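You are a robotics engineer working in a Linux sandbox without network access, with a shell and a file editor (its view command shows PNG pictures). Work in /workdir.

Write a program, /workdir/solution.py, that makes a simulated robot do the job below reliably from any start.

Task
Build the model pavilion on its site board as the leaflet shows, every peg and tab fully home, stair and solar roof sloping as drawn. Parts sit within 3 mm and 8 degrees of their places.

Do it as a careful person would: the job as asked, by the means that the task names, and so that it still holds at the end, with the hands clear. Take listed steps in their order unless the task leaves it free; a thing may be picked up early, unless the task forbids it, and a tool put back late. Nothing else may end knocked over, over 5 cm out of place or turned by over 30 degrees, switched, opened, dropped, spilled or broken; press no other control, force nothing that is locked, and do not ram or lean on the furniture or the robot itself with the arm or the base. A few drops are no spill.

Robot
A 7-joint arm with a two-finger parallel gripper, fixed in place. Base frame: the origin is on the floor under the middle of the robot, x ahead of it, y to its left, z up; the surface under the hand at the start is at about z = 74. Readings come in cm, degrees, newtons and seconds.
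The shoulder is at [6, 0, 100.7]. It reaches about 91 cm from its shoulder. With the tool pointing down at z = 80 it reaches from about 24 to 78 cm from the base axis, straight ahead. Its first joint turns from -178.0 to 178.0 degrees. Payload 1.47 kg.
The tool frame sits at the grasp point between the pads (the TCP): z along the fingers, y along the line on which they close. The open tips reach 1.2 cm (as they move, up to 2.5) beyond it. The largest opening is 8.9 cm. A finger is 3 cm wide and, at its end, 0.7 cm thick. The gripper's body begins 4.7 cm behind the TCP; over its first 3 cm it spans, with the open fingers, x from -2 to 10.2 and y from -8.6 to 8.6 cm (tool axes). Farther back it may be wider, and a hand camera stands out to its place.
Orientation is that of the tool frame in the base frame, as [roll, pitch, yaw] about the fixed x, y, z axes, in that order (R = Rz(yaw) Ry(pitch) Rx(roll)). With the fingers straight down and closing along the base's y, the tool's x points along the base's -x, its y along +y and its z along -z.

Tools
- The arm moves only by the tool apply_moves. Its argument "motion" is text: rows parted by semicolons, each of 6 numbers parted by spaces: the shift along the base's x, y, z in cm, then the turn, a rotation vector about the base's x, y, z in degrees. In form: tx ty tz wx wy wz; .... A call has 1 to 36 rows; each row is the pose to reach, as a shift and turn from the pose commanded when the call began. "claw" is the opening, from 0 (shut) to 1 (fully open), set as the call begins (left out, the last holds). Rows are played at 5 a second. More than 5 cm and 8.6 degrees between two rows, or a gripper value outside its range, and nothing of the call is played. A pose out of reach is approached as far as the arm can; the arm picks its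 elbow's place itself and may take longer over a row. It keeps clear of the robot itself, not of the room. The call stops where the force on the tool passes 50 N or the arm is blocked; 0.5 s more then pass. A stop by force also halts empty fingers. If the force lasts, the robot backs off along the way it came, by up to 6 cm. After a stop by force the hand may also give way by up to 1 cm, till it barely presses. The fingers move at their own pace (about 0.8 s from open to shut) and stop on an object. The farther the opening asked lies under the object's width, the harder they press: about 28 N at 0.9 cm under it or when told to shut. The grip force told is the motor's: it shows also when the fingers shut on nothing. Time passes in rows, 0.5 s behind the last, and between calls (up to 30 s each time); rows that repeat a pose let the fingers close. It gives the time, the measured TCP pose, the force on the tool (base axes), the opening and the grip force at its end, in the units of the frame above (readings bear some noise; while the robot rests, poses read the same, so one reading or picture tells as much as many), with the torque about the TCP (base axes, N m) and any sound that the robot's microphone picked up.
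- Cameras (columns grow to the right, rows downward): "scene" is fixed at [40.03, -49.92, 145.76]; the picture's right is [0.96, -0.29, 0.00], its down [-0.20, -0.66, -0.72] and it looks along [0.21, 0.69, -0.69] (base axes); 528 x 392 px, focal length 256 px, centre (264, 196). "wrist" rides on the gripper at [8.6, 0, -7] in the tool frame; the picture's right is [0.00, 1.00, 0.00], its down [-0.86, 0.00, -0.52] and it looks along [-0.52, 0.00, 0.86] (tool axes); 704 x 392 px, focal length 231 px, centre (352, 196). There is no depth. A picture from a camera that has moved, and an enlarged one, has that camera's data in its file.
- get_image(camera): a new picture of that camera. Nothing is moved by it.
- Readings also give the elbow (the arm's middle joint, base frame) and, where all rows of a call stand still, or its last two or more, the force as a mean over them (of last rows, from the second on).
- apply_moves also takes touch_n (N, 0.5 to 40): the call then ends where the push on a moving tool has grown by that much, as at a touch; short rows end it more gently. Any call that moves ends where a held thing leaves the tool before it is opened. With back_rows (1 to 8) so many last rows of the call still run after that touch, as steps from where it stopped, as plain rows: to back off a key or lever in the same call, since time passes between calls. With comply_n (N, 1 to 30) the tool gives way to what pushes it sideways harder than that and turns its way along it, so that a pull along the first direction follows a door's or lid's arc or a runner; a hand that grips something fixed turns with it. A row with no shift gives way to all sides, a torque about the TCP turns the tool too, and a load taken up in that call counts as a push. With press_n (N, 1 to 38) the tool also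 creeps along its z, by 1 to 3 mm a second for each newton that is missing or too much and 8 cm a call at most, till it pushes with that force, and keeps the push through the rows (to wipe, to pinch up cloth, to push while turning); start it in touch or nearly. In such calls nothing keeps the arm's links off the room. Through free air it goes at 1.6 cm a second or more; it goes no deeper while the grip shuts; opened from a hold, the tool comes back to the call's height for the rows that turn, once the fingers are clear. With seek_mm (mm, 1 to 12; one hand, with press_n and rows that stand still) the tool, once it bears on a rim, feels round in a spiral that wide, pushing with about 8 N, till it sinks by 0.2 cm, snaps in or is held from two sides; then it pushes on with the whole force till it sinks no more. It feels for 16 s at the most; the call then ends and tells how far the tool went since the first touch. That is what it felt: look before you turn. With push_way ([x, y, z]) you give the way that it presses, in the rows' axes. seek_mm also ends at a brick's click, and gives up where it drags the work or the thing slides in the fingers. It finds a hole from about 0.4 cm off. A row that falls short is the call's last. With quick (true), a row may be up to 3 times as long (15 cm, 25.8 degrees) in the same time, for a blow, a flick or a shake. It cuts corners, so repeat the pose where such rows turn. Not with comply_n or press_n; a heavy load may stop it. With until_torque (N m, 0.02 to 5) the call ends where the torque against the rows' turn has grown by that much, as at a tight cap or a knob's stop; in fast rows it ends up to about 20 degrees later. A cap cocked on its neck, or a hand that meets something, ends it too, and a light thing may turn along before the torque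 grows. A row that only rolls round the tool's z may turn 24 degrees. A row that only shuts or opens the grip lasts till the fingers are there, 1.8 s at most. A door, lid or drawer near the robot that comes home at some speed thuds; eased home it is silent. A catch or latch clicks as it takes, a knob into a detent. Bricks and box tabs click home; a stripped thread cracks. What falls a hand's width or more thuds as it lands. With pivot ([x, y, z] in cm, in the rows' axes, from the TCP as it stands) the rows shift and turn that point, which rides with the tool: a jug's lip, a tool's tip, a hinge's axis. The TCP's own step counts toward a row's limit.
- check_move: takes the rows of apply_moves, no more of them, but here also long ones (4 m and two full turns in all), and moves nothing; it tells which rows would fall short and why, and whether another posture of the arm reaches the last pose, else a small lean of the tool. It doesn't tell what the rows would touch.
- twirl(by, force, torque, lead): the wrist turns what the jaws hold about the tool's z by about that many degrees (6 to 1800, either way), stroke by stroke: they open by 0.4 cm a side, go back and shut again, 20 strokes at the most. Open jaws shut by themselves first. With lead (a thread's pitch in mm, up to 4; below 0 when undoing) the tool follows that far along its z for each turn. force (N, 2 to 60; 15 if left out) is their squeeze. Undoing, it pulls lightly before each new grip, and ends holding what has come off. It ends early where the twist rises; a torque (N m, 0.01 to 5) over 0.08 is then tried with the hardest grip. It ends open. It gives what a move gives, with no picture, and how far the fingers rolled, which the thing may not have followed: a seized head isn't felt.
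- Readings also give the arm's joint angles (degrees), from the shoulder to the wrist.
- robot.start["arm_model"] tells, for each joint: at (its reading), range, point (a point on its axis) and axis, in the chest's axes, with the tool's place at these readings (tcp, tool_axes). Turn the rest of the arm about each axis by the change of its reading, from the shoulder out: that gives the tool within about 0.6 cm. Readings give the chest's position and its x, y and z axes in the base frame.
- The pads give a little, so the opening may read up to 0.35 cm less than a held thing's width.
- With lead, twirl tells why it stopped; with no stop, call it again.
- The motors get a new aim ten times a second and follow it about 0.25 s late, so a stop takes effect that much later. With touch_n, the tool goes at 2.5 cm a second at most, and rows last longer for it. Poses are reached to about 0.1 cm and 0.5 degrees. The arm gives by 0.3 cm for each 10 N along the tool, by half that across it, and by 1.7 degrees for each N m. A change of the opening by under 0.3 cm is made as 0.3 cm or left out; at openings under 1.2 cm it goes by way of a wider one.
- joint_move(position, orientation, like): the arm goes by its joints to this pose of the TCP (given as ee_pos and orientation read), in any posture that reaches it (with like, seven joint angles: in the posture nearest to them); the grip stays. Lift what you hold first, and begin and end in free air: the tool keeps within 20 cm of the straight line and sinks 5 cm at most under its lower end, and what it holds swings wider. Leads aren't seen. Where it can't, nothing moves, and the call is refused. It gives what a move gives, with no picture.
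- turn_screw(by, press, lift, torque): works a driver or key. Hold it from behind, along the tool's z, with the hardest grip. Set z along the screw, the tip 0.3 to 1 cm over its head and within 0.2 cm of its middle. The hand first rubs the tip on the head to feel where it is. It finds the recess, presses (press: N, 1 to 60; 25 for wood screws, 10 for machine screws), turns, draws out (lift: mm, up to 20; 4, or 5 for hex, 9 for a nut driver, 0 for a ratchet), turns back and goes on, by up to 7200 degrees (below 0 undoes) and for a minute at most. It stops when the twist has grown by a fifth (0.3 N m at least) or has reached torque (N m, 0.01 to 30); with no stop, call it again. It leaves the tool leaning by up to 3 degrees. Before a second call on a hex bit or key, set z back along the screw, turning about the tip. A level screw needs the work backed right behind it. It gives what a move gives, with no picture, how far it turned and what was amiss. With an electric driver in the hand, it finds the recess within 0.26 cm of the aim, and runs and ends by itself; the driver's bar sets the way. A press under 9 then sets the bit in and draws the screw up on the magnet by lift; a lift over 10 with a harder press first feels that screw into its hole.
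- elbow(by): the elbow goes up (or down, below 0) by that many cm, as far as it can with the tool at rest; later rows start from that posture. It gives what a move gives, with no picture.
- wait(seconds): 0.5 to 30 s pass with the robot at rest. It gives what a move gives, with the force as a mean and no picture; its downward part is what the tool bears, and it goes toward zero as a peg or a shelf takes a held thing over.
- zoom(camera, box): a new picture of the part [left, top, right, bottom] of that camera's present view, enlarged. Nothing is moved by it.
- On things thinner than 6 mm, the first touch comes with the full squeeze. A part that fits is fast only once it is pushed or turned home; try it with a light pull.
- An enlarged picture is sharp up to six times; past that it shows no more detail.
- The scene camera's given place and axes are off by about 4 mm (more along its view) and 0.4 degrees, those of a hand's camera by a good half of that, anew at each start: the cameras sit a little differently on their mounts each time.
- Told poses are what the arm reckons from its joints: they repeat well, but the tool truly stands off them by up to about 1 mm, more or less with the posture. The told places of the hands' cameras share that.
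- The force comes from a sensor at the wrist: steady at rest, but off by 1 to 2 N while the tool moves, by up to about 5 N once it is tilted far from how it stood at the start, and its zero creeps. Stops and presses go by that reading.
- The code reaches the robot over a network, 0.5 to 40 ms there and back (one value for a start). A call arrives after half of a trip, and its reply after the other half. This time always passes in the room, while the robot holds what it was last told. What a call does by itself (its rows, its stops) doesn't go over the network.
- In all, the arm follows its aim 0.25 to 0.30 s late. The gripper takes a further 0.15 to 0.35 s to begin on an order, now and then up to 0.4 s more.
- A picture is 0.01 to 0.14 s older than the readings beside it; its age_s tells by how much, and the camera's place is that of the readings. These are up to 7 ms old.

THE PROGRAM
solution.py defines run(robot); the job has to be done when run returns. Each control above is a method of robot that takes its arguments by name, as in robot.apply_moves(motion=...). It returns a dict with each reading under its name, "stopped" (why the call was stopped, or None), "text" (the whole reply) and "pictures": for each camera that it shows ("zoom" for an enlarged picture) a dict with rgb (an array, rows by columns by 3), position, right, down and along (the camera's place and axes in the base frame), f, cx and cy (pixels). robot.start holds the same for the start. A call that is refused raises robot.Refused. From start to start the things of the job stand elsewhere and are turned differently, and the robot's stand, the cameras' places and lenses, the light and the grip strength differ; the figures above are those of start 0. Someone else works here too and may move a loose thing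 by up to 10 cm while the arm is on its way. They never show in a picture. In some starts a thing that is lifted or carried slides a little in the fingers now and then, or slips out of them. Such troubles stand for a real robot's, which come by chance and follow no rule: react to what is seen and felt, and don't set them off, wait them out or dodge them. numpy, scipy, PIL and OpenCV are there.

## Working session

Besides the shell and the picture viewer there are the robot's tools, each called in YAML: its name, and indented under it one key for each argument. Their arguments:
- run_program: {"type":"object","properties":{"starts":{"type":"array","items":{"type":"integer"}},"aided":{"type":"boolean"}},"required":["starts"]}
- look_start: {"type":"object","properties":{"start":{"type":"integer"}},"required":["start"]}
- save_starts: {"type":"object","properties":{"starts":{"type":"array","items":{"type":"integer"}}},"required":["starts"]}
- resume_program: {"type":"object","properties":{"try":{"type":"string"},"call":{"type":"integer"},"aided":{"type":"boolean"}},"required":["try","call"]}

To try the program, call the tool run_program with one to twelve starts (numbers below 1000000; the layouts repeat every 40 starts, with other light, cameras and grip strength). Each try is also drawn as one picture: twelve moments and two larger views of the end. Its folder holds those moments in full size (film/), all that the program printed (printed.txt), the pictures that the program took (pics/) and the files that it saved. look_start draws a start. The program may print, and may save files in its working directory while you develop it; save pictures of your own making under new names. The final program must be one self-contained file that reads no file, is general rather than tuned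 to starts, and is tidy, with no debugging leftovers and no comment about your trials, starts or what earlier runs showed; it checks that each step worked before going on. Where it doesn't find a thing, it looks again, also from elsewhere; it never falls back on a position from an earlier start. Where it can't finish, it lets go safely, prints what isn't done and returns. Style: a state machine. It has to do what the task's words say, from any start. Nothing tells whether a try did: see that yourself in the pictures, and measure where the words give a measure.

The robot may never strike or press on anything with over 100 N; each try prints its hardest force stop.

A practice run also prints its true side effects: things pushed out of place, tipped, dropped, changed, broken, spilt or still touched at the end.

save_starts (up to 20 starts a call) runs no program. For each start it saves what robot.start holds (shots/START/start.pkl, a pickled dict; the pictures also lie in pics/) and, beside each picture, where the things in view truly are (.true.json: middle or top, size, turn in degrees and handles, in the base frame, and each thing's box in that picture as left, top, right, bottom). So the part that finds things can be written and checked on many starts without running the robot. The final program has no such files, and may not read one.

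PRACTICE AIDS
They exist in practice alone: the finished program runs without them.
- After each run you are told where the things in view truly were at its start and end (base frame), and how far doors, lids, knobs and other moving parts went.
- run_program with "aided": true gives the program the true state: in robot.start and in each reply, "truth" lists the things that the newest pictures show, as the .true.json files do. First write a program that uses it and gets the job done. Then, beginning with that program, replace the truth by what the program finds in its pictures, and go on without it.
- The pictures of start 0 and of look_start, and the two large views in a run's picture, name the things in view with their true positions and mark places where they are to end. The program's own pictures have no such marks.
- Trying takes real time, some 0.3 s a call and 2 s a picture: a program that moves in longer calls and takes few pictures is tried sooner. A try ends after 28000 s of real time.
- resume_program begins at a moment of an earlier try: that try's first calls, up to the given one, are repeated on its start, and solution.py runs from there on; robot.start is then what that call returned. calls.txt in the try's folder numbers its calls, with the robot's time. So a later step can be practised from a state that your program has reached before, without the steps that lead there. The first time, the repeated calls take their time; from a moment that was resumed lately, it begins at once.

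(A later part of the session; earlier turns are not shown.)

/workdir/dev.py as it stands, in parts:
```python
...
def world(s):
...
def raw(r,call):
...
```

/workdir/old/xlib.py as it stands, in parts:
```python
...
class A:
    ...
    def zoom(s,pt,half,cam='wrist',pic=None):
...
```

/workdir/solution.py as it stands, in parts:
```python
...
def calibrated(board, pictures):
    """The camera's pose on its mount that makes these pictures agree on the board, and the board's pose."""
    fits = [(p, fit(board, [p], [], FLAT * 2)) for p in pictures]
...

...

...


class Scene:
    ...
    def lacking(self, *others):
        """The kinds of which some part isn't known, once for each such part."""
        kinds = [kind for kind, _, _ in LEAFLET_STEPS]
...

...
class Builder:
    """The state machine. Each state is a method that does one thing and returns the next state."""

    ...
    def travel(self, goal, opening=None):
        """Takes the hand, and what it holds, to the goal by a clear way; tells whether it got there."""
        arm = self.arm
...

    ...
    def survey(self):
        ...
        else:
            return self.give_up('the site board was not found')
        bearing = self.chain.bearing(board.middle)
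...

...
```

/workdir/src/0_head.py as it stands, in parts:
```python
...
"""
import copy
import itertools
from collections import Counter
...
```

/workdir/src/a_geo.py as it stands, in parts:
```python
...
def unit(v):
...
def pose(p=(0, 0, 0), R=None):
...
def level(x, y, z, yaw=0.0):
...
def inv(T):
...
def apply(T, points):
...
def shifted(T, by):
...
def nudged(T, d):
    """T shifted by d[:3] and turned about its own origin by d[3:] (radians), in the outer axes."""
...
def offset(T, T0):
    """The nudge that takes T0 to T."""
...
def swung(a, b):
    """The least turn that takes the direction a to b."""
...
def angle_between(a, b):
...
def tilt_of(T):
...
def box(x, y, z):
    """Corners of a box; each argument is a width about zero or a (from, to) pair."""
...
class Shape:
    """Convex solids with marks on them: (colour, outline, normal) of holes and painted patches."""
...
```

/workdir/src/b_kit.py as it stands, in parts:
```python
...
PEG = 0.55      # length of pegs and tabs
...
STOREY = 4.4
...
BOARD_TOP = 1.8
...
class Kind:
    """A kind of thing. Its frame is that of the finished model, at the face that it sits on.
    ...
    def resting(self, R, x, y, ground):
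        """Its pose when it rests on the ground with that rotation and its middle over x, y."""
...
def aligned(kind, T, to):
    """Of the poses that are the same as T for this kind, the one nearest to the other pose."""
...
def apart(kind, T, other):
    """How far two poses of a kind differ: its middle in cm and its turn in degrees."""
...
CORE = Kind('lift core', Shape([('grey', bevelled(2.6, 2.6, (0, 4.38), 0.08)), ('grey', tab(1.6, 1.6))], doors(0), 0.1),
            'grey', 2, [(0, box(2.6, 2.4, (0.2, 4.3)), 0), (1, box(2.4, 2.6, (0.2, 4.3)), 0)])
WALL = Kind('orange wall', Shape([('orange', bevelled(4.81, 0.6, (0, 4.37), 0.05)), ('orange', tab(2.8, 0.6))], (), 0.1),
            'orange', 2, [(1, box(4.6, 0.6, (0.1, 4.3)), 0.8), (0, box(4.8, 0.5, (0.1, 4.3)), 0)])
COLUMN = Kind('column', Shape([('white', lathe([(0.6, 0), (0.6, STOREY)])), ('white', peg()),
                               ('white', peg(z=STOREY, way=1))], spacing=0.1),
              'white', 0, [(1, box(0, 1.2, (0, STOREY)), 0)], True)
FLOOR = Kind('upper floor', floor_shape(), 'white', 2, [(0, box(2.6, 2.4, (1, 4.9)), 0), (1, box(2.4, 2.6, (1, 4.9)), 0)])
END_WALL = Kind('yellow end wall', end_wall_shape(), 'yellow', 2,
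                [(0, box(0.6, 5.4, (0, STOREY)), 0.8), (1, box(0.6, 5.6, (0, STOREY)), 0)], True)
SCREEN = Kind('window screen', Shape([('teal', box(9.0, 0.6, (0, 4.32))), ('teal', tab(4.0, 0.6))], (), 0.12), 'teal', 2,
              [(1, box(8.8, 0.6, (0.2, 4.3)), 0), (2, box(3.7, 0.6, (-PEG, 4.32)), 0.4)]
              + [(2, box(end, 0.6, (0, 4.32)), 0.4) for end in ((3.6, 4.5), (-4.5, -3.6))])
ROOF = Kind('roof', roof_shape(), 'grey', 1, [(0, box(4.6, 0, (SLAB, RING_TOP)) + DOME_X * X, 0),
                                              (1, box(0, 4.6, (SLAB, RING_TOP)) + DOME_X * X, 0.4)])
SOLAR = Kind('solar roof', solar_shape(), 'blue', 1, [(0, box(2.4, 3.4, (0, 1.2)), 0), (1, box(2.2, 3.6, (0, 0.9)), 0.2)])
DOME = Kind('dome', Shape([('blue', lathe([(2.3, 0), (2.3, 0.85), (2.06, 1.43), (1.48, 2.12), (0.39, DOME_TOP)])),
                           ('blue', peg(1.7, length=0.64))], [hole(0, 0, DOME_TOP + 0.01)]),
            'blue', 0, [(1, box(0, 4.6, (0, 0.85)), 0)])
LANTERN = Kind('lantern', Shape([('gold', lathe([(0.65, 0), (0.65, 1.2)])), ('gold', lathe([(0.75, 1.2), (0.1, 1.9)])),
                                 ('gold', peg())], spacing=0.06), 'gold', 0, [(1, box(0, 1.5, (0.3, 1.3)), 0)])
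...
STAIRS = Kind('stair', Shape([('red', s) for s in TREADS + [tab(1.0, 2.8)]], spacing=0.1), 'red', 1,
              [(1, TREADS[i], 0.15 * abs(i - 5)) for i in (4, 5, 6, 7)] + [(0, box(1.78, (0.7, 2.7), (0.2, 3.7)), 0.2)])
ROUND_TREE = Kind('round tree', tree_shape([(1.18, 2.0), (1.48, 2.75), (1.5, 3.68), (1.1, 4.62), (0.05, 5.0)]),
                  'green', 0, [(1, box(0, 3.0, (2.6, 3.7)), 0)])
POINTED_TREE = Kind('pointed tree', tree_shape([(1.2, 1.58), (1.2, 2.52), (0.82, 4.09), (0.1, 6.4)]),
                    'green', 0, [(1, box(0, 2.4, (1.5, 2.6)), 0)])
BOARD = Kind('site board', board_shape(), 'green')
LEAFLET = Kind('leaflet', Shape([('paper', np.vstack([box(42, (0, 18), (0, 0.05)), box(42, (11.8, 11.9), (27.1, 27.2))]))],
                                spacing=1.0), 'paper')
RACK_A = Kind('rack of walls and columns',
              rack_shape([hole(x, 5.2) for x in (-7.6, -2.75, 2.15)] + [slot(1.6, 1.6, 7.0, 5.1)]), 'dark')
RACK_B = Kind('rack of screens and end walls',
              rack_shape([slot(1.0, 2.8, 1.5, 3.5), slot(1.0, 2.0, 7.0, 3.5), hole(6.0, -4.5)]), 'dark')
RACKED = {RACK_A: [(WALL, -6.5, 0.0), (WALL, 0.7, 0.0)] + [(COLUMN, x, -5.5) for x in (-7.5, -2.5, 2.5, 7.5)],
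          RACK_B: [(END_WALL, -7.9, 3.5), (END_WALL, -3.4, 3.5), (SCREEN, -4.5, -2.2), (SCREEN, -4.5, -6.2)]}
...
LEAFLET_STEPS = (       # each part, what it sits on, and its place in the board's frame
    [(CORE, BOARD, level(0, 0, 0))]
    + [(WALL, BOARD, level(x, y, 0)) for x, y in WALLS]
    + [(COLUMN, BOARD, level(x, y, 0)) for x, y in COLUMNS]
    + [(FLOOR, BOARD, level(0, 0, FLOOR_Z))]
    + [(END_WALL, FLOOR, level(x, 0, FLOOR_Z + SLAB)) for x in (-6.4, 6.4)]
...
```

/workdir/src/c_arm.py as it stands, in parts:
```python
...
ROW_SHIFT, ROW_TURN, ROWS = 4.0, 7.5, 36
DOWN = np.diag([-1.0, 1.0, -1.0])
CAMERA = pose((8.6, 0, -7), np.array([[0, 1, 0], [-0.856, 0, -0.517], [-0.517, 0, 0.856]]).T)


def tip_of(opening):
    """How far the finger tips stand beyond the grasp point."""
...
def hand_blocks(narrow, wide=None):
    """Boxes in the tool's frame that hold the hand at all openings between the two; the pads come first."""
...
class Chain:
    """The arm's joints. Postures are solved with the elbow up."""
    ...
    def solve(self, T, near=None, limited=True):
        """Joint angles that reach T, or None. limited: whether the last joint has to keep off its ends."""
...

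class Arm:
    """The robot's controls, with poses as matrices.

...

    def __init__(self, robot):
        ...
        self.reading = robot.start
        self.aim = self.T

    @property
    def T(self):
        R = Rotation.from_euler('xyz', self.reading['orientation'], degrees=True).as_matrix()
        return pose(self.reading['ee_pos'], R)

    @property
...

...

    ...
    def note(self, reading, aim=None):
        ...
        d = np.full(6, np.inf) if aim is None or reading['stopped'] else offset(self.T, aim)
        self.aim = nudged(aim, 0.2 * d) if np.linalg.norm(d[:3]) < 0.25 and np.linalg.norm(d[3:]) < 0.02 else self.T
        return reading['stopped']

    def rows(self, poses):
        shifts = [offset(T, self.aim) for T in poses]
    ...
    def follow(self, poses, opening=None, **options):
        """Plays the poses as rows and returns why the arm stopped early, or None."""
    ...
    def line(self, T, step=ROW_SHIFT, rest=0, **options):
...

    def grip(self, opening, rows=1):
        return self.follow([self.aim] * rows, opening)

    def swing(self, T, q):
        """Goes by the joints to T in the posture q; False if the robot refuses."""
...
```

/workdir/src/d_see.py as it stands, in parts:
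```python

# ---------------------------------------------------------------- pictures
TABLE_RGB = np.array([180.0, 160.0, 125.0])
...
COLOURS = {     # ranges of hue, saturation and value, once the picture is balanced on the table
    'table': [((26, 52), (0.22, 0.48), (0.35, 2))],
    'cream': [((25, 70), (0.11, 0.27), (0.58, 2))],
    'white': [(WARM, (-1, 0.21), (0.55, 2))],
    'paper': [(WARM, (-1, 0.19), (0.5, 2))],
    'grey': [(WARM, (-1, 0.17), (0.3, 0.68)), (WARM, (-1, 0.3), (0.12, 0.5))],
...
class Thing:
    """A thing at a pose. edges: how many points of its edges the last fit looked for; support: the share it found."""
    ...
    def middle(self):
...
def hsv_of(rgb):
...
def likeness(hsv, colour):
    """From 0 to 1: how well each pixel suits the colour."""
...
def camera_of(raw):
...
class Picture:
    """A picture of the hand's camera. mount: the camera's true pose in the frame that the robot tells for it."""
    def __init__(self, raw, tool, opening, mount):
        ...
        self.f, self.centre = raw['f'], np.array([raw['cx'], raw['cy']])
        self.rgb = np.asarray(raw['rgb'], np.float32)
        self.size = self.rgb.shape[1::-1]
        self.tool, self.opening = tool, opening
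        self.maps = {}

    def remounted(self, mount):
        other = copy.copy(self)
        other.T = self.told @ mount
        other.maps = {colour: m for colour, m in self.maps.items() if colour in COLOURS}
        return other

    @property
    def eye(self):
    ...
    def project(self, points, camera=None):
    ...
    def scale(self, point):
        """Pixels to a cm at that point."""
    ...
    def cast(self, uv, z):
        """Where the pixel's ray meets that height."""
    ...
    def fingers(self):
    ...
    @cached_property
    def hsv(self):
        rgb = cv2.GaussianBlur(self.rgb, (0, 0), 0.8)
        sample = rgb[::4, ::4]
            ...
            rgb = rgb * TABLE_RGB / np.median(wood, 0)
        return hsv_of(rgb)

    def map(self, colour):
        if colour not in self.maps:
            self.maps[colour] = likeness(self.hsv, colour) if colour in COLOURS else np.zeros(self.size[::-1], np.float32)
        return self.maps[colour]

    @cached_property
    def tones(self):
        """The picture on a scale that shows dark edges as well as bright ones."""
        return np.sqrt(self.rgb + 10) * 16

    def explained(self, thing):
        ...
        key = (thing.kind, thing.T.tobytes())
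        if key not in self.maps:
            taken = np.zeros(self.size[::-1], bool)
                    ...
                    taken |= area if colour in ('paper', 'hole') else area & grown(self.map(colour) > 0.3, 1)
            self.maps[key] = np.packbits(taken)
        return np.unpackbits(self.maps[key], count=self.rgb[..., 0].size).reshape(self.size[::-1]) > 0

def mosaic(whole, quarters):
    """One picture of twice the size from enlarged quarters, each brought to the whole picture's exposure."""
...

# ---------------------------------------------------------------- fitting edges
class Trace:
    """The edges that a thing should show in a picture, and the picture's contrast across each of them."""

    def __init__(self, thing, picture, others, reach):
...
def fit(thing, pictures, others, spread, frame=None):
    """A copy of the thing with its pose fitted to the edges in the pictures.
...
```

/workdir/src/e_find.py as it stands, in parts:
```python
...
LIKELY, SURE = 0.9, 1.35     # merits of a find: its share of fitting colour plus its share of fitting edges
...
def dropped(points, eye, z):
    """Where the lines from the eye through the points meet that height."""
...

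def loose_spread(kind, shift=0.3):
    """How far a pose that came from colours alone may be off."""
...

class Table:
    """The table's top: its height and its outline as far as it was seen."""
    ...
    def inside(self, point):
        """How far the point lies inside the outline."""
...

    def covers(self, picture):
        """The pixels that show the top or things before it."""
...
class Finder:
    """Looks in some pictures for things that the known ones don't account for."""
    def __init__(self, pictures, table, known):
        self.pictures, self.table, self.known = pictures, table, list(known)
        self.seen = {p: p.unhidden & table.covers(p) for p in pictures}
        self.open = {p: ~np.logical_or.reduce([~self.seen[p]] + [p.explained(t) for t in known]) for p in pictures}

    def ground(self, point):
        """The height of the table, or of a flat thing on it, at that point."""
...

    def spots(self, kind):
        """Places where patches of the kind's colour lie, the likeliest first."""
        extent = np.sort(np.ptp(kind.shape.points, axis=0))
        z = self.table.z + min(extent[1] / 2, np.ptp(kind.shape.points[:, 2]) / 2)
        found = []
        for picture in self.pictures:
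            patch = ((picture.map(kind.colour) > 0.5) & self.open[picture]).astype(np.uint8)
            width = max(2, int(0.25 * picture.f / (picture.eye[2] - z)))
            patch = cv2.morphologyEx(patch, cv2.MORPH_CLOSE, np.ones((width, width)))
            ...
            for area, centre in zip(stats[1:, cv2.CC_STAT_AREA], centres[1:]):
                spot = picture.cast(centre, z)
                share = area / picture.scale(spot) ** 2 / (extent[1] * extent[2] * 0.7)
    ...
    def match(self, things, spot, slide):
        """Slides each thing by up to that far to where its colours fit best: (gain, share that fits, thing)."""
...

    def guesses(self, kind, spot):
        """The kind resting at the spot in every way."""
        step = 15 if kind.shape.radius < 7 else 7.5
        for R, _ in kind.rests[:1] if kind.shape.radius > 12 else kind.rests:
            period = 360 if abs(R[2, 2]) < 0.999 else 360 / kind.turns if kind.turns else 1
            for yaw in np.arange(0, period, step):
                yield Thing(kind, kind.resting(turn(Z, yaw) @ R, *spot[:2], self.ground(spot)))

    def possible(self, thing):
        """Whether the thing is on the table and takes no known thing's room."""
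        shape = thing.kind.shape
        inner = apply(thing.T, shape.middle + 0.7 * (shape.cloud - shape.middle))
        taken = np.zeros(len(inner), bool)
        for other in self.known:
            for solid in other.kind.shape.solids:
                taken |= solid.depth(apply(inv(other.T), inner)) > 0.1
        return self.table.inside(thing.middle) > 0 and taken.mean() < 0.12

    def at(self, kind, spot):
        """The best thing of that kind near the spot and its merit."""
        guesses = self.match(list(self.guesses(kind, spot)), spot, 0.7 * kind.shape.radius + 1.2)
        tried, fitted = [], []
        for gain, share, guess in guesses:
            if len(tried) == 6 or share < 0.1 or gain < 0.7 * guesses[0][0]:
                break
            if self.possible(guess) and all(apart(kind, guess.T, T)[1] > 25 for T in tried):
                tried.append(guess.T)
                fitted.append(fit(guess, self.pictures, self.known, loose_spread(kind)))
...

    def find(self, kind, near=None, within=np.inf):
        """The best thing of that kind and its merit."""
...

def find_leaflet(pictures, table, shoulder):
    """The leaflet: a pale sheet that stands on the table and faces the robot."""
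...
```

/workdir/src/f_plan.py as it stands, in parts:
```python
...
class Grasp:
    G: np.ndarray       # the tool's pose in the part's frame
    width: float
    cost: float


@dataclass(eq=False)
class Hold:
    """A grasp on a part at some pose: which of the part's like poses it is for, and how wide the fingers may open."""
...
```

```bash
cd /workdir && cp -r src old/src_018 && python3 - <<'E'
import re
def sub(f,a,b,n=1):
    s=open(f).read(); assert s.count(a)>=1,(f,a); open(f,'w').write(s.replace(a,b,n))
# ---- kit: more grips
f='src/b_kit.py'
sub(f,"""'grey', 2, [(0, box(2.6, 2.4, (0.2, 4.3)), 0), (1, box(2.4, 2.6, (0.2, 4.3)), 0)])""",
"""'grey', 2, [(0, box(2.6, 2.4, (0.2, 4.3)), 0), (1, box(2.4, 2.6, (0.2, 4.3)), 0), (2, box(1.3, 1.3, (-PEG, 4.38)), 1)])""")
sub(f,"""(0, box(4.8, 0.5, (0.1, 4.3)), 0)])""","""(0, box(4.8, 0.5, (0.1, 4.3)), 0),
                          (2, box(2.5, 0.4, (-PEG, 4.37)), 1)])""")
sub(f,"""[(1, box(0, 1.2, (0, STOREY)), 0)], True)""","""[(1, box(0, 1.2, (0, STOREY)), 0), (2, box(0.3, 0.3, (-PEG, STOREY + PEG)), 1)], True)""")
sub(f,"""(1, box(0.6, 5.6, (0, STOREY)), 0)], True)""","""(1, box(0.6, 5.6, (0, STOREY)), 0),
                 (2, box(0.4, 2.5, (-PEG, STOREY + PEG)), 1)], True)""")
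# ---- arm
f='src/c_arm.py'
sub(f,"""CAMERA = pose((8.6, 0, -7), np.array([[0, 1, 0], [-0.856, 0, -0.517], [-0.517, 0, 0.856]]).T)
""","")
sub(f,'''class Arm:
''','''class Slipped(Exception):
    """The part has left the fingers."""


class Arm:
''')
sub(f,"""        self.aim = self.T

    @property
    def T""","""        self.aim = self.T
        self.held = 0.0     # the width of what the fingers should hold

    @property
    def T""")
sub(f,"""    @property
    def force(self):
        return np.array(self.reading['contact_force'], float)

""","")
sub(f,"""else self.T
        return reading['stopped']""","""else self.T
        if self.held and self.opening < self.held / 2:
            raise Slipped
        return reading['stopped']""")
sub(f,"""    def grip(self, opening, rows=1):
        return self.follow([self.aim] * rows, opening)
""","""    def rise(self, by, step=1.0):
        return self.line(shifted(self.aim, by * Z), step, rest=1)

    def grip(self, opening):
        return self.follow([self.aim], opening)

    def at(self, T):
        d = offset(self.T, T)
        return np.linalg.norm(d[:3]) < 0.6 and np.linalg.norm(d[3:]) < 0.05
""")
# ---- pictures: lighter
f='src/d_see.py'
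sub(f,"self.rgb = np.asarray(raw['rgb'], np.float32)","self.rgb = np.clip(raw['rgb'], 0, 255).astype(np.uint8)")
sub(f,"""        self.maps = {}

    def remounted(self, mount):
        other = copy.copy(self)
        other.T = self.told @ mount
        other.maps = {colour: m for colour, m in self.maps.items() if colour in COLOURS}
        return other
""","""        self.claims = {}

    def remount(self, mount):
        self.T = self.told @ mount
        self.claims.clear()
""")
sub(f,"""    def hsv(self):
        rgb = cv2.GaussianBlur(self.rgb, (0, 0), 0.8)""","""    def colours(self):
        rgb = cv2.GaussianBlur(self.rgb.astype(np.float32), (0, 0), 0.8)""")
sub(f,"""        return hsv_of(rgb)

    def map(self, colour):
        if colour not in self.maps:
            self.maps[colour] = likeness(self.hsv, colour) if colour in COLOURS else np.zeros(self.size[::-1], np.float32)
        return self.maps[colour]
""","""        hsv = hsv_of(rgb)
        return {colour: (255 * likeness(hsv, colour)).astype(np.uint8) for colour in COLOURS}

    def map(self, colour):
        return self.colours.get(colour, np.zeros(self.size[::-1], np.uint8)) / np.float32(255)
""")
sub(f,"return np.sqrt(self.rgb + 10) * 16","return np.sqrt(self.rgb + np.float32(10)) * 16")
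s=open(f).read(); s=s.replace("self.maps[key]","self.claims[key]").replace("key not in self.maps","key not in self.claims"); open(f,'w').write(s)
sub('src/0_head.py',"import copy\n","")
E
cat > tmp/edit.py <<'E'
def sub(f,a,b,n=1):
    s=open(f).read(); assert s.count(a)>=1,(f,a); open(f,'w').write(s.replace(a,b,n))
def between(f,a,b,new):
    s=open(f).read(); i=s.index(a); j=s.index(b,i) if b else len(s); open(f,'w').write(s[:i]+new+s[j:])
E
python3 - <<'E'
exec(open('/workdir/tmp/edit.py').read())
f='/workdir/src/e_find.py'
between(f,"def loose_spread","class Table",'''def loose_spread(kind, lean=4.0, height=0.15):
    """How far a pose that came from colours alone may be off."""
    lean = lean / 8 if kind.shape.radius > 7 else lean
    return np.array([0.3, 0.3, height, lean, lean, min(8.0, 30 / kind.shape.radius)])


''')
between(f,"    def ground(self","    def spots",'''    def ground(self, points):
        """The height of the table, or of the highest flat thing, under each point."""
        z = np.full(len(points), self.table.z)
        for thing in self.flats:
            low, high = thing.kind.shape.blocks[0]
            local = apply(inv(thing.T), points)
            over = ((local > low) & (local < high))[:, :2].all(1)
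            z = np.where(over, np.maximum(z, thing.T[2, 3] + high[2]), z)
        return z

    def strike(self, picture, uv, over):
        """Where the pixel's ray first comes that near to the ground."""
        levels = sorted([t.T[2, 3] + t.kind.shape.blocks[0, 1, 2] for t in self.flats] + [self.table.z], reverse=True)
        points = np.array([picture.cast(uv, z + over) for z in levels])
        return points[np.argmax(self.ground(points) > np.array(levels) - 0.01)]

''')
sub(f,"""list(known)
""","""list(known)
        self.flats = [t for t in known if t.kind in FLAT_KINDS and tilt_of(t.T) < 5]
""")
sub(f,"""        z = self.table.z + min(extent[1] / 2, np.ptp(kind.shape.points[:, 2]) / 2)
""","""        over = min(extent[1], np.ptp(kind.shape.points[:, 2])) / 2
""")
sub(f,"(picture.eye[2] - z)","(picture.eye[2] - self.table.z - over)")
sub(f,"spot = picture.cast(centre, z)","spot = self.strike(picture, centre, over)")
between(f,"    def guesses","    def possible",'''    def guesses(self, kind, spot):
        """The kind resting at the spot in every way; over a flat thing also with its peg sunk in."""
        step, ground = 15 if kind.shape.radius < 7 else 7.5, self.ground(spot[None])[0]
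        ways = [(R, ground) for R, _ in kind.rests]
        if kind.shape.radius > 12:
            ways = [(np.eye(3), self.table.z)]
        elif ground > self.table.z:
            ways.append((np.eye(3), ground - PEG))
        for R, z in ways:
            period = 360 if abs(R[2, 2]) < 0.999 else 360 / kind.turns if kind.turns else 1
            for yaw in np.arange(0, period, step):
                yield Thing(kind, kind.resting(turn(Z, yaw) @ R, *spot[:2], z))

    def leaning(self, matches):
        """Matches in any attitude, as of a thing that leans on another, bred from the given ones."""
        rng, kind = np.random.default_rng(0), matches[0][2].kind
        for degrees in (25, 15, 8, 4):
            tries = []
            for _, _, parent in matches[:6] * 12:
                R = Rotation.from_rotvec(np.radians(rng.normal(0, degrees, 3))).as_matrix() @ parent.T[:3, :3]
                T = kind.resting(R, *parent.middle[:2], 0)
                points = apply(T, kind.shape.cloud)
                tries.append(Thing(kind, shifted(T, Z * (self.ground(points) - points[:, 2]).max())))
            matches = sorted(matches + self.match(tries, matches[0][2].middle, 1.0), key=lambda m: -m[0])
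        return matches

''')
between(f,"    def at(self","    def find(self",'''    def best_of(self, fitted):
        """The thing that best suits the pictures and accounts for most edges, and its merit."""
        most = max([t.edges for t in fitted], default=0) + 1
        return max([(t, self.merit(t)) for t in fitted], default=(None, 0.0),
                   key=lambda r: r[1] + (r[0].support - 0.4) * r[0].edges / most + 0.08 * (tilt_of(r[0].T) < 20))

    def refined(self, matches, spread):
        """The best of the unlike matches, fitted."""
        tried = []
        for gain, share, guess in matches:
            if len(tried) == 6 or share < 0.1 or gain < 0.7 * matches[0][0]:
                break
            if self.possible(guess) and all(apart(guess.kind, guess.T, t.T)[1] > 25 for t in tried):
                tried.append(guess)
        return [fit(guess, self.pictures, self.known, spread) for guess in tried]

    def at(self, kind, spot):
        """The best thing of that kind near the spot and its merit."""
        matches = self.match(list(self.guesses(kind, spot)), spot, 0.7 * kind.shape.radius + 1.2)
        fitted = self.refined(matches, loose_spread(kind))
        best = self.best_of(fitted)
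        if best[1] < SURE and kind.shape.radius < 12 and matches and matches[0][1] > 0.2:
            best = self.best_of(fitted + self.refined(self.leaning(matches), loose_spread(kind, 7.0, 0.4)))
        return best

    def confirm(self, thing):
        """The thing measured anew, or a likelier turn of it at the same place, and its merit."""
        kind, poses = thing.kind, [thing.T]
        for R in (turn(Z, 90), turn(Z, 180), turn(Z, 270)) if kind in (CORE, SOLAR) else ():
            T = thing.T @ pose(R=R)
            if all(apart(kind, T, other)[1] > 10 for other in poses):
                poses.append(T)
        return self.best_of([fit(Thing(kind, T), self.pictures, self.known, STILL) for T in poses])

''')
between(f,"    def find(self","def find_leaflet",'''    def find(self, kind):
        """The best thing of that kind and its merit."""
        best = None, 0.0
        for spot in self.spots(kind)[:6]:
            best = max(best, self.at(kind, spot), key=lambda found: found[1])
            if best[1] > SURE:
                break
        return best


''')
sub(f,"""fitting edges
""","""fitting edges
STILL = np.array([0.15, 0.15, 0.1, 1.5, 1.5, 2.0])      # spread for a thing that was measured before
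FLAT_KINDS = (BOARD, RACK_A, RACK_B, FLOOR, ROOF)
""")
f='/workdir/src/f_plan.py'
open(f,'a').write('''
    def rests(self, kind, spot):
        """The poses in which the part may be left at the spot, each after how risky it is."""
        for R, tipping in kind.rests:
            period = 360 if abs(R[2, 2]) < 0.999 else 360 / kind.turns if kind.turns else 1
            for yaw in np.arange(0, period, 45) + self.chain.bearing(spot):
                yield 10 / tipping, kind.resting(turn(Z, yaw) @ R, *spot, self.room.ground)

    def cheapest(self, kind, source, goals, barred=(), budget=np.inf):
        """The cost and the holds of the best transfer to one of the goals, which come with costs of their own."""
        best = None
        for cost, goal in sorted(goals, key=lambda g: g[0]):
            holds = self.transfer(kind, source, goal, budget - cost, barred)
            if holds:
                best, budget = holds, cost + holds[0].grasp.cost + holds[0].cost + holds[1].cost
        return budget, best

    def detour(self, kind, source, seat, spot, barred):
        """The first transfer of a way to the seat on which the part is set down at the spot and taken anew."""
        goals, rests = [(0.0, seat)], list(self.rests(kind, spot))
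        for _ in range(3):
            onward = [(risk + self.cheapest(kind, T, goals)[0], T) for risk, T in rests]
            rests = [rest for rest, (cost, _) in zip(rests, onward) if cost == np.inf]
            goals = [goal for goal in onward if goal[0] < np.inf]
            holds = self.cheapest(kind, source, goals, barred)[1]
            if holds:
                return holds
            goals = list({T[2, :3].round(2).tobytes(): (cost, T) for cost, T in sorted(goals, key=lambda g: -g[0])}.values())
        return None
''')
E
cat > src/g_scene.py <<'E'

# ---------------------------------------------------------------- what is known of the table
TABLE_Z = 74.0
FLAT = np.array([0.25, 0.25, 0.15, 0.4, 0.4, 1.0])      # spread for the board, the racks and the slabs
THERE = 0.7     # the merit under which a known thing counts as gone
SEARCH_ORDER = (FLOOR, ROOF, END_WALL, SCREEN, WALL, DOME, STAIRS, ROUND_TREE, POINTED_TREE, SOLAR, CORE, LANTERN, COLUMN)


def calibrated(board, pictures):
    """The camera's pose on its mount that makes these pictures agree on the board, and the board's pose."""
    fits = [(p, fit(board, [p], [], FLAT * 2)) for p in pictures]
    seen = [(p.told, inv(p.T) @ fitted.T) for p, fitted in fits if fitted.support > 0.45 and fitted.edges > 300]

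    def errors(x):
        mount, T = nudged(np.eye(4), x[:6]), nudged(board.T, x[6:])
        rows = [x[:6] / np.repeat([0.25, 0.005], 3), T[2, :2] / 0.001]
        for told, local in seen:
            rows.append(offset(told @ mount @ local, T) / np.repeat([0.002 * np.linalg.norm(local[:3, 3]), 0.003], 3))
        return np.concatenate(rows)

    x = least_squares(errors, np.zeros(12), loss='soft_l1').x
    return nudged(np.eye(4), x[:6]), nudged(board.T, x[6:])


def loaded(kind, places):
    """A rack or the board with parts at these places on it, as one kind."""
    solids = [(s.colour, s.points) for s in kind.shape.solids]
    solids += [(s.colour, apply(T, s.points)) for part, T in places for s in part.shape.solids]
    return Kind(kind.name, Shape(solids, kind.shape.marks, 0.4), kind.colour)


class Scene:
    """The table and the things on it. built holds the parts that are home, by their step in the leaflet."""

    def __init__(self):
        self.table = self.board = self.leaflet = None
        self.racks, self.loose, self.built = [], [], {}

    @property
    def parts(self):
        return self.loose + list(self.built.values())

    def things(self, *but):
        return [t for t in [self.board, self.leaflet] + self.racks + self.parts if t is not None and t not in but]

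    def room(self, *but):
        return Room(self.table.z, self.things(*but))

    def finder(self, pictures, *but):
        return Finder(pictures, self.table, self.things(*but))

    def forget(self, thing):
        self.racks, self.loose = ([t for t in group if t is not thing] for group in (self.racks, self.loose))
        self.built = {step: t for step, t in self.built.items() if t is not thing}

    def lacking(self):
        """The kinds of which some part isn't known, once for each such part."""
        kinds = Counter(kind for kind, _, _ in LEAFLET_STEPS) - Counter(t.kind for t in self.parts)
        return sorted(kinds.elements(), key=SEARCH_ORDER.index)

    # ------------------------------------------------------------ the model
    def host(self, step):
        """The thing that the step's part sits on, and its own place in the board's frame."""
        for earlier, thing in self.built.items():
            if thing.kind is LEAFLET_STEPS[step][1]:
                return thing, LEAFLET_STEPS[earlier][2]
        return self.board, np.eye(4)

    def seat(self, step):
        host, place = self.host(step)
        return aligned(host.kind, host.T, self.board.T @ place) @ inv(place) @ LEAFLET_STEPS[step][2]

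    def is_home(self, thing, step):
        seat, points = self.seat(step), thing.kind.shape.points
        shift, turned = apart(thing.kind, thing.T, seat)
        proud = (apply(aligned(thing.kind, thing.T, seat), points) - apply(seat, points))[:, 2].max()
        return thing.kind is LEAFLET_STEPS[step][0] and shift < 0.4 and turned < 6 and proud < 0.28

    def tally(self):
        """Counts the loose parts that are home as built; returns the first step that is still to do, or None."""
        for step in range(len(LEAFLET_STEPS)):
            for thing in self.loose:
                if step not in self.built and self.is_home(thing, step):
                    self.forget(thing)
                    self.built[step] = thing
        return next((step for step in range(len(LEAFLET_STEPS)) if step not in self.built), None)

    def exposed(self):
        """The steps whose parts no slab has locked in."""
        return range(max([s for s, t in self.built.items() if t.kind in (FLOOR, ROOF)], default=0), len(LEAFLET_STEPS))

    def move_board(self, T):
        for thing in self.built.values():
            thing.T = T @ inv(self.board.T) @ thing.T
        self.board.T = T

    def on_board(self, thing):
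        low, high = BOARD.shape.blocks[1, :, :2]
        local = apply(inv(self.board.T), thing.middle)[:2]
        return (local > low).all() and (local < high).all()

    def free_spot(self, shoulder, part):
        """A place on the bare table with room for the hand all round, within easy reach and near the part."""
        others = self.things(part)
        grid = np.array([shoulder[:2] + r * turn(Z, a)[:2, 0] for r in range(30, 68, 3) for a in range(-120, 121, 4)])
        points = np.insert(grid, 2, 0, axis=1)
        room = np.array([self.table.inside(p) + 3 for p in grid])
        for thing in others:
            outline = cv2.convexHull(apply(thing.T, thing.kind.shape.points)[:, :2].astype(np.float32))
            room = np.minimum(room, [-cv2.pointPolygonTest(outline, (x, y), True) for x, y in grid.tolist()])
        reach = np.linalg.norm(grid - shoulder[:2], axis=1)
        away = np.linalg.norm((points - part.middle)[:, :2], axis=1)
        return grid[np.argmax(np.minimum(room, 15) - 0.12 * np.abs(reach - 48) - 0.03 * away)]

    # ------------------------------------------------------------ taking in pictures
    def find_racks(self, pictures):
        for kind, places in RACKED.items():
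            places = [(part, level(x, y, 0)) for part, x, y in places if part in self.lacking()]
            if all(rack.kind is not kind for rack in self.racks):
                rack, merit = self.finder(pictures).find(loaded(kind, places))
                if merit > LIKELY:
                    self.racks.append(Thing(kind, rack.T))
                    for part, T in places:
                        self.loose += [Thing(part, rack.T @ T)] * (part in self.lacking())

    def find_parts(self, pictures):
        """Looks for the parts that aren't known: at the seat that is next, then anywhere."""
        step = self.tally()
        if step is not None and LEAFLET_STEPS[step][0] in self.lacking():
            there = self.verify(Thing(LEAFLET_STEPS[step][0], self.seat(step)), pictures, SURE)
            self.loose += [there] if there and there.edges else []
        failed = set()
        for kind in self.lacking():
            thing, merit = (None, 0) if kind in failed else self.finder(pictures).find(kind)
            if merit > LIKELY:
                self.loose.append(thing)
            else:
                failed.add(kind)

    def in_view(self, thing, picture):
        """Whether the picture shows most of the thing, and large enough."""
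        outline = thing.kind.shape.outline(apply(inv(thing.T), picture.eye))
        share = len(Trace(thing, picture, self.things(thing), 0).points) / len(outline)
        return share > (0.25 if thing.kind in FLAT_KINDS else 0.55) and picture.scale(thing.middle) > 7

    def verify(self, thing, pictures, least=THERE):
        """The thing measured anew, None if it is gone, or a copy without edges if the pictures don't show its place."""
        pictures = [p for p in pictures if self.in_view(thing, p)]
        if not pictures:
            return Thing(thing.kind, thing.T)
        finder, fitted = self.finder(pictures, thing), []
        for spread in (FLAT, 3 * FLAT) if thing.kind in FLAT_KINDS else (STILL, 3.5 * STILL):
            if all(t.support < 0.8 for t in fitted):
                fitted.append(fit(thing, pictures, finder.known, spread))
        best = max(fitted, key=lambda t: t.support)
        return best if finder.merit(best) > least or best.support > 0.85 else None

    def review(self, pictures):
        """Measures anew all that the pictures show, and forgets what is gone."""
        board = self.verify(self.board, pictures)
        if board is None:
            places = [(t.kind, inv(self.board.T) @ t.T) for t in self.built.values()]
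            board, merit = self.finder(pictures, self.board, *self.built.values()).find(loaded(BOARD, places))
            board = fit(Thing(BOARD, board.T), pictures, [], FLAT) if merit > LIKELY else self.board
        self.move_board(board.T)
        steps = {thing: step for step, thing in self.built.items()}
        for thing in self.racks + [self.built[step] for step in self.exposed() if step in self.built] + self.loose:
            seen = self.verify(thing, pictures)
            if seen is None or thing in steps and not self.is_home(seen, steps[thing]):
                self.forget(thing)
                self.loose += [seen] if seen else []
            else:
                thing.T = seen.T
E
python3 - <<'E'
exec(open('/workdir/tmp/edit.py').read())
between('/workdir/src/e_find.py',"def loaded(","def dropped(","")
E
cat > src/h_build.py <<'E'

# ---------------------------------------------------------------- the builder
ENTRY = 0.8     # how far the peg's end stands over its hole while the two are measured
IN_HAND = np.array([0.25, 0.06, 0.25, 1.0, 4.0, 1.0])   # spread for a part in the fingers, in the tool's frame
HOPS = sorted(((0.15 * i, 0.15 * j) for i in range(-4, 5) for j in range(-2, 3)), key=lambda h: np.hypot(h[0], 1.7 * h[1]))
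OVERLOOKS = ((0, 52), (38, 52), (50, 34), (0, 32), (-50, 34), (-38, 52))    # bearing from the board's, and radius
SIDES = ((0, 25), (-70, 5), (70, 5), (-120, 5), (120, 5), (0, 0), (0, 50))  # twist and lean of views of one place


class Hand:
    """The arm with its camera and the part that it holds. H is that part's pose in the tool's frame."""

    def __init__(self, robot, scene):
        self.robot, self.scene, self.arm = robot, scene, Arm(robot)
        self.chain = self.arm.chain
        self.camera = inv(self.arm.T) @ camera_of(robot.start['pictures']['wrist'])
        self.mount = np.eye(4)
        self.kind = self.H = None

    @property
    def load(self):
        return Thing(self.kind, self.arm.T @ self.H)

    def hold(self, kind, H):
        self.kind, self.H, self.arm.held = kind, H, self.arm.opening

    def let_go(self, opening):
        self.kind, self.H, self.arm.held = None, None, 0.0
        self.arm.grip(opening)

    def travel(self, goal, opening=None):
        """Takes the hand, and what it holds, to the goal by a clear way; tells whether it got there."""
        arm, held = self.arm, self.H is not None
        blocks = hand_blocks(*sorted(round(w, 1) for w in (arm.opening, arm.opening if opening is None else opening)))
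        path = route(self.scene.room(), self.chain, arm.T, goal, blocks, (self.H, self.kind.shape.blocks) if held else None)
        if path is None:
            return False
        step = 3.0 if held else 4.0
        rows = between(arm.T, path[0], 2.0) + [path[0]] * bool(path[0][2, 3] > arm.T[2, 3] + 0.5)
        for T, following in zip(path[1:], path[2:] + [None]):
            if following is None or len(between(rows[-1], following, step)) > 1:
                rows += between(rows[-1], T, step)
        if arm.follow(rows, opening) or not arm.at(path[-1]):
            return False
        return not arm.line(goal, 0.5 if held else 2.0, rest=1, **(dict(touch_n=5) if held else {}))

    def visit(self, T, opening=0.0):
        """The same for a place to look from, which has to be well clear of all things."""
        return self.scene.room().gap(T, hand_blocks(0, round(opening, 1)), 3) > 2.5 and self.travel(T, opening)

    def picture(self, raw):
        return Picture(raw, self.arm.T, self.arm.opening, self.mount)

    def look(self, *things):
        """The camera's picture, and an enlarged one of these things."""
        whole = self.picture(self.robot.get_image(camera='wrist')['pictures']['wrist'])
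        size = np.array(whole.size)
        uv = np.clip(whole.project(np.vstack([apply(t.T, t.kind.shape.points) for t in things])), 0, size)
        share = np.clip(((np.ptp(uv, axis=0) + 2.0 * whole.scale(things[0].middle)) / size).max(), 0.25, 0.6)
        corner = np.clip((uv.min(0) + uv.max(0) - share * size) / 2, 0, size * (1 - share))
        frame = np.r_[corner, corner + share * size].astype(int).tolist()
        return [whole, self.picture(self.robot.zoom(camera='wrist', box=frame)['pictures']['zoom'])]

    def scan(self):
        """The camera's whole view at twice the detail."""
        whole = self.robot.get_image(camera='wrist')['pictures']['wrist']
        h, w = whole['rgb'].shape[:2]
        quarters = [self.robot.zoom(camera='wrist', box=[x, y, x + w // 2, y + h // 2])['pictures']['zoom']
                    for y in (0, h // 2) for x in (0, w // 2)]
        return self.picture(mosaic(whole, quarters))

    def facing(self, point, distance, R):
        """The tool's pose with that rotation that puts the point in the middle of the picture."""
        return pose(point - R @ apply(self.camera, distance * Z), R)

    def viewpoint(self, point, distance, twist=0.0, lean=28.0):
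        return self.facing(point, distance, turn(Z, self.chain.bearing(point) + 180 + twist) @ turn(Y, lean) @ DOWN)

    def look_round(self, point, distance, sides, count):
        """Views of the point from so many of the sides."""
        views = (self.scan() for side in sides if self.visit(self.viewpoint(point, distance, *side)))
        return list(itertools.islice(views, count))

    def overlook(self, bearing, places):
        """Views of the table from high over these places."""
        views = []
        for aside, radius in places:
            T = self.viewpoint(np.r_[self.chain.shoulder[:2] + radius * turn(Z, bearing + aside)[:2, 0], TABLE_Z], 47)
            q = self.chain.solve(T)
            if self.arm.T[2, 3] < TABLE_Z + 30:
                self.arm.line(shifted(self.arm.T, Z * (TABLE_Z + 36 - self.arm.T[2, 3])), opening=0)
            if q is not None and self.arm.swing(T, q):
                self.arm.line(T, rest=1, opening=0)
                views.append(self.scan())
        return views

    def measure_load(self, pictures):
        """Measures where the part is in the fingers, if the pictures show it well."""
        frame, fitted = self.arm.T @ pose((0, 0, tip_of(self.arm.opening) - 0.8)), []
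        for spread in (IN_HAND, 3 * IN_HAND):
            if all(t.support < 0.8 for t in fitted):
                fitted.append(fit(self.load, pictures, self.scene.things(), spread, frame))
        best = max(fitted, key=lambda t: t.support)
        if best.support > 0.55:
            self.H = inv(self.arm.T) @ best.T


class Builder:
    """The state machine. Each state is a method that does one thing and returns the next state."""

    def __init__(self, robot):
        self.scene = Scene()
        self.hand = Hand(robot, self.scene)
        self.arm, self.chain = self.hand.arm, self.hand.chain
        self.views = []
        self.step = 0
        self.part = self.take = self.put = None
        self.seating = True     # whether the part goes to its seat or to a rest on the table
        self.trouble = None     # where to begin a search
        self.barred = set()
        self.tries = Counter()
        self.failure = None

    def run(self):
        state = self.survey
        while state is not None:
            state = self.do(state)

    def do(self, state):
        try:
            return state()
        except Slipped:
            return self.recover

    def spent(self, what, limit):
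        """Counts a try at something in this step; tells whether there were too many."""
        self.tries[what, self.step] += 1
        return self.tries[what, self.step] > limit

    def give_up(self, why):
        self.failure = why
        return self.finish

    # ------------------------------------------------------------ states: getting to know the table
    def survey(self):
        scene, hand = self.scene, self.hand
        first, views = self.chain.bearing(self.arm.T[:3, 3]), []
        for aside in np.sign(first) * np.array([0, -40, 40, -80, 80]):
            views += hand.overlook(first, [(aside, 52)])
            scene.table = Table(TABLE_Z, views, self.chain.shoulder[:2] - 120)
            board, merit = scene.finder(views).find(BOARD)
            if merit > 1.1:
                break
        else:
            return self.give_up('the site board was not found')
        self.views = hand.overlook(self.chain.bearing(board.middle), OVERLOOKS)
        scene.board = fit(board, self.views, [], np.array([0.5, 0.5, 1.0, 0.2, 0.2, 2.0]))
        scene.table = Table(scene.board.T[2, 3] - BOARD_TOP, self.views, self.chain.shoulder[:2] - 120)
        merit, leaflet = find_leaflet(self.views, scene.table, self.chain.shoulder)
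        scene.leaflet = leaflet if merit > 1.5 else None
        return self.calibrate

    def calibrate(self):
        scene, hand = self.scene, self.hand
        self.views += hand.look_round(scene.board.middle, 25, ((-110, 5), (-50, -8), (0, 25), (50, -8), (110, 5)), 5)
        hand.mount, scene.board.T = calibrated(scene.board, self.views)
        scene.table.z = scene.board.T[2, 3] - BOARD_TOP
        for picture in self.views:
            picture.remount(hand.mount)
        return self.take_stock

    def take_stock(self):
        self.scene.find_racks(self.views)
        self.scene.find_parts(self.views)
        self.views = []
        return self.search if self.scene.lacking() else self.choose

    def search(self):
        """Looks round the place of a trouble, then farther afield, till all parts are known."""
        scene, hand = self.scene, self.hand
        bearing = self.chain.bearing(scene.board.middle)
        rounds = [lambda: hand.look_round(self.trouble, 26, SIDES, 3)] * (self.trouble is not None)
        rounds += [lambda: hand.overlook(bearing, OVERLOOKS)]
        rounds += [lambda p=p: hand.look_round(p, 32, SIDES, 2) for p in scene.table.places(self.chain.shoulder)]
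        for views in (look() for look in rounds):
            scene.review(views)
            scene.find_racks(views)
            scene.find_parts(views)
            if not scene.lacking():
                break
        self.trouble = None
        return self.choose

    # ------------------------------------------------------------ states: planning
    def choose(self):
        scene = self.scene
        self.step = scene.tally()
        if self.step is None:
            return self.inspect
        kind = LEAFLET_STEPS[self.step][0]
        if self.spent('choose', 16):
            return self.give_up(f'the {kind.name} would not go home')
        if all(t.kind is not kind for t in scene.loose):
            return self.give_up(f'the {kind.name} was not found') if self.spent('search', 1) else self.search
        for self.part, self.seating, holds in self.plans(kind):
            if holds:
                self.take, self.put = holds
                return self.approach
        if self.spent('plan', 2):
            return self.give_up(f'there is no way to take the {kind.name}')
        self.trouble = next(t.middle for t in scene.loose if t.kind is kind)
        self.barred.clear()
        return self.search

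    def plans(self, kind):
        """What to move next, best first: the part, whether it goes to its seat, and the holds if there are any."""
        scene, seat = self.scene, self.scene.seat(self.step)
        strays = [t for t in scene.loose if scene.on_board(t)]
        parts = [t for t in strays if t.kind is kind] or [t for t in scene.loose if t.kind is kind]
        parts.sort(key=lambda t: abs(t.T[2, 2]) < 0.99)
        for stray in strays:
            if stray.kind is not kind and Room(-np.inf, [stray]).gap(seat, kind.shape.blocks) < 1:
                yield stray, False, self.clearing(stray)
        for part in parts:
            yield part, True, self.planner(part).transfer(kind, part.T, seat, barred=self.barred)
        for part in parts:
            spot = scene.free_spot(self.chain.shoulder, part)
            yield part, False, self.planner(part).detour(kind, part.T, seat, spot, self.barred)
        for other in sorted(scene.loose, key=lambda t: np.linalg.norm(t.middle - parts[0].middle)):
            if other is not parts[0] and np.linalg.norm(other.middle - parts[0].middle) < 12:
                yield other, False, self.clearing(other)

    def planner(self, *but):
        return Planner(self.chain, self.scene.room(*but))

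    def clearing(self, part):
        """The holds that take a part out of the way."""
        planner = self.planner(part)
        rests = planner.rests(part.kind, self.scene.free_spot(self.chain.shoulder, part))
        return planner.cheapest(part.kind, part.T, rests, self.barred)[1]

    # ------------------------------------------------------------ states: taking a part
    def approach(self):
        scene, hand, part, take = self.scene, self.hand, self.part, self.take
        opening, pictures = take.grasp.width + take.play, []
        upright = swung(take.tool[:3, 2], -Z) @ take.tool[:3, :3]
        if angle_between(take.tool[:3, 2], -Z) > 20 and hand.visit(hand.facing(part.middle, 19, upright), opening):
            pictures += hand.look(part)
        if not hand.travel(shifted(take.tool, HOVER * Z), opening):
            return self.back_off
        pictures += hand.look(part)
        seen, merit = scene.finder(pictures, part).confirm(part)
        near = [t for t in scene.loose if t is not part and np.linalg.norm(t.middle - part.middle) < 16]
        if merit < LIKELY or any(scene.verify(t, pictures[::2]) is None for t in near):
            self.trouble = part.middle
            if merit < LIKELY:
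                scene.forget(part)
            return self.search
        shift, turned = apart(part.kind, seen.T, part.T)
        part.T, take.T = seen.T, aligned(part.kind, seen.T, take.T)
        return self.choose if shift > 0.5 or turned > 8 or scene.is_home(part, self.step) else self.pick

    def pick(self):
        arm, take = self.arm, self.take
        arm.line(shifted(take.tool, (HOVER - 1.5) * Z), 1.0)
        touched = arm.line(take.tool, 0.5, touch_n=4) or arm.line(take.tool)
        if touched and arm.T[2, 3] > take.tool[2, 3] + 0.3:
            return self.back_off
        arm.grip(0)
        if not -0.45 < arm.opening - take.grasp.width < 0.3:
            arm.grip(take.grasp.width + take.play)
            return self.back_off
        error = offset(inv(arm.T) @ take.tool, np.eye(4))
        self.scene.forget(self.part)
        self.hand.hold(self.part.kind, nudged(np.eye(4), error * [1, 0, 1, 0, 1, 0]) @ inv(take.grasp.G))
        return self.release if arm.rise(2.0, 0.4) else self.carry

    def back_off(self):
        """After a failed try to take a part: up again, and no more of that grasp."""
        self.barred.update(g for g in grasps_of(self.part.kind) if g.like(self.take.grasp))
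        self.arm.rise(HOVER)
        return self.choose

    def recover(self):
        """The part has fallen: up and away from it, and look where it lies."""
        self.trouble = self.hand.load.middle
        self.trouble[2] = self.scene.table.z + 3
        self.hand.let_go(self.arm.opening + 0.5)
        self.arm.rise(5)
        return self.search

    # ------------------------------------------------------------ states: placing a part
    def tool_for(self, up):
        """The tool's pose that has the held part that far over its goal."""
        kind, H = self.hand.kind, self.hand.H
        goal = aligned(kind, self.scene.seat(self.step), self.put.T) if self.seating else self.put.T
        return shifted(aligned(kind, goal, self.put.tool @ H), up * Z) @ inv(H)

    @property
    def short(self):
        """How far the held part stands over its goal."""
        return self.hand.load.middle[2] - Thing(self.hand.kind, self.tool_for(0) @ self.hand.H).middle[2]

    def track(self, pictures, *held):
        """Measures the board and the thing that this step's part sits on; tells whether they are where they were."""
        scene, host = self.scene, self.scene.host(self.step)[0]
        for thing in dict.fromkeys((scene.board, host)):
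            seen = fit(thing, pictures, scene.things() + list(held), FLAT)
            if seen.support > 0.6 and thing is scene.board:
                scene.move_board(seen.T)
            elif seen.support > 0.6:
                thing.T = seen.T
        return seen.support > 0.6

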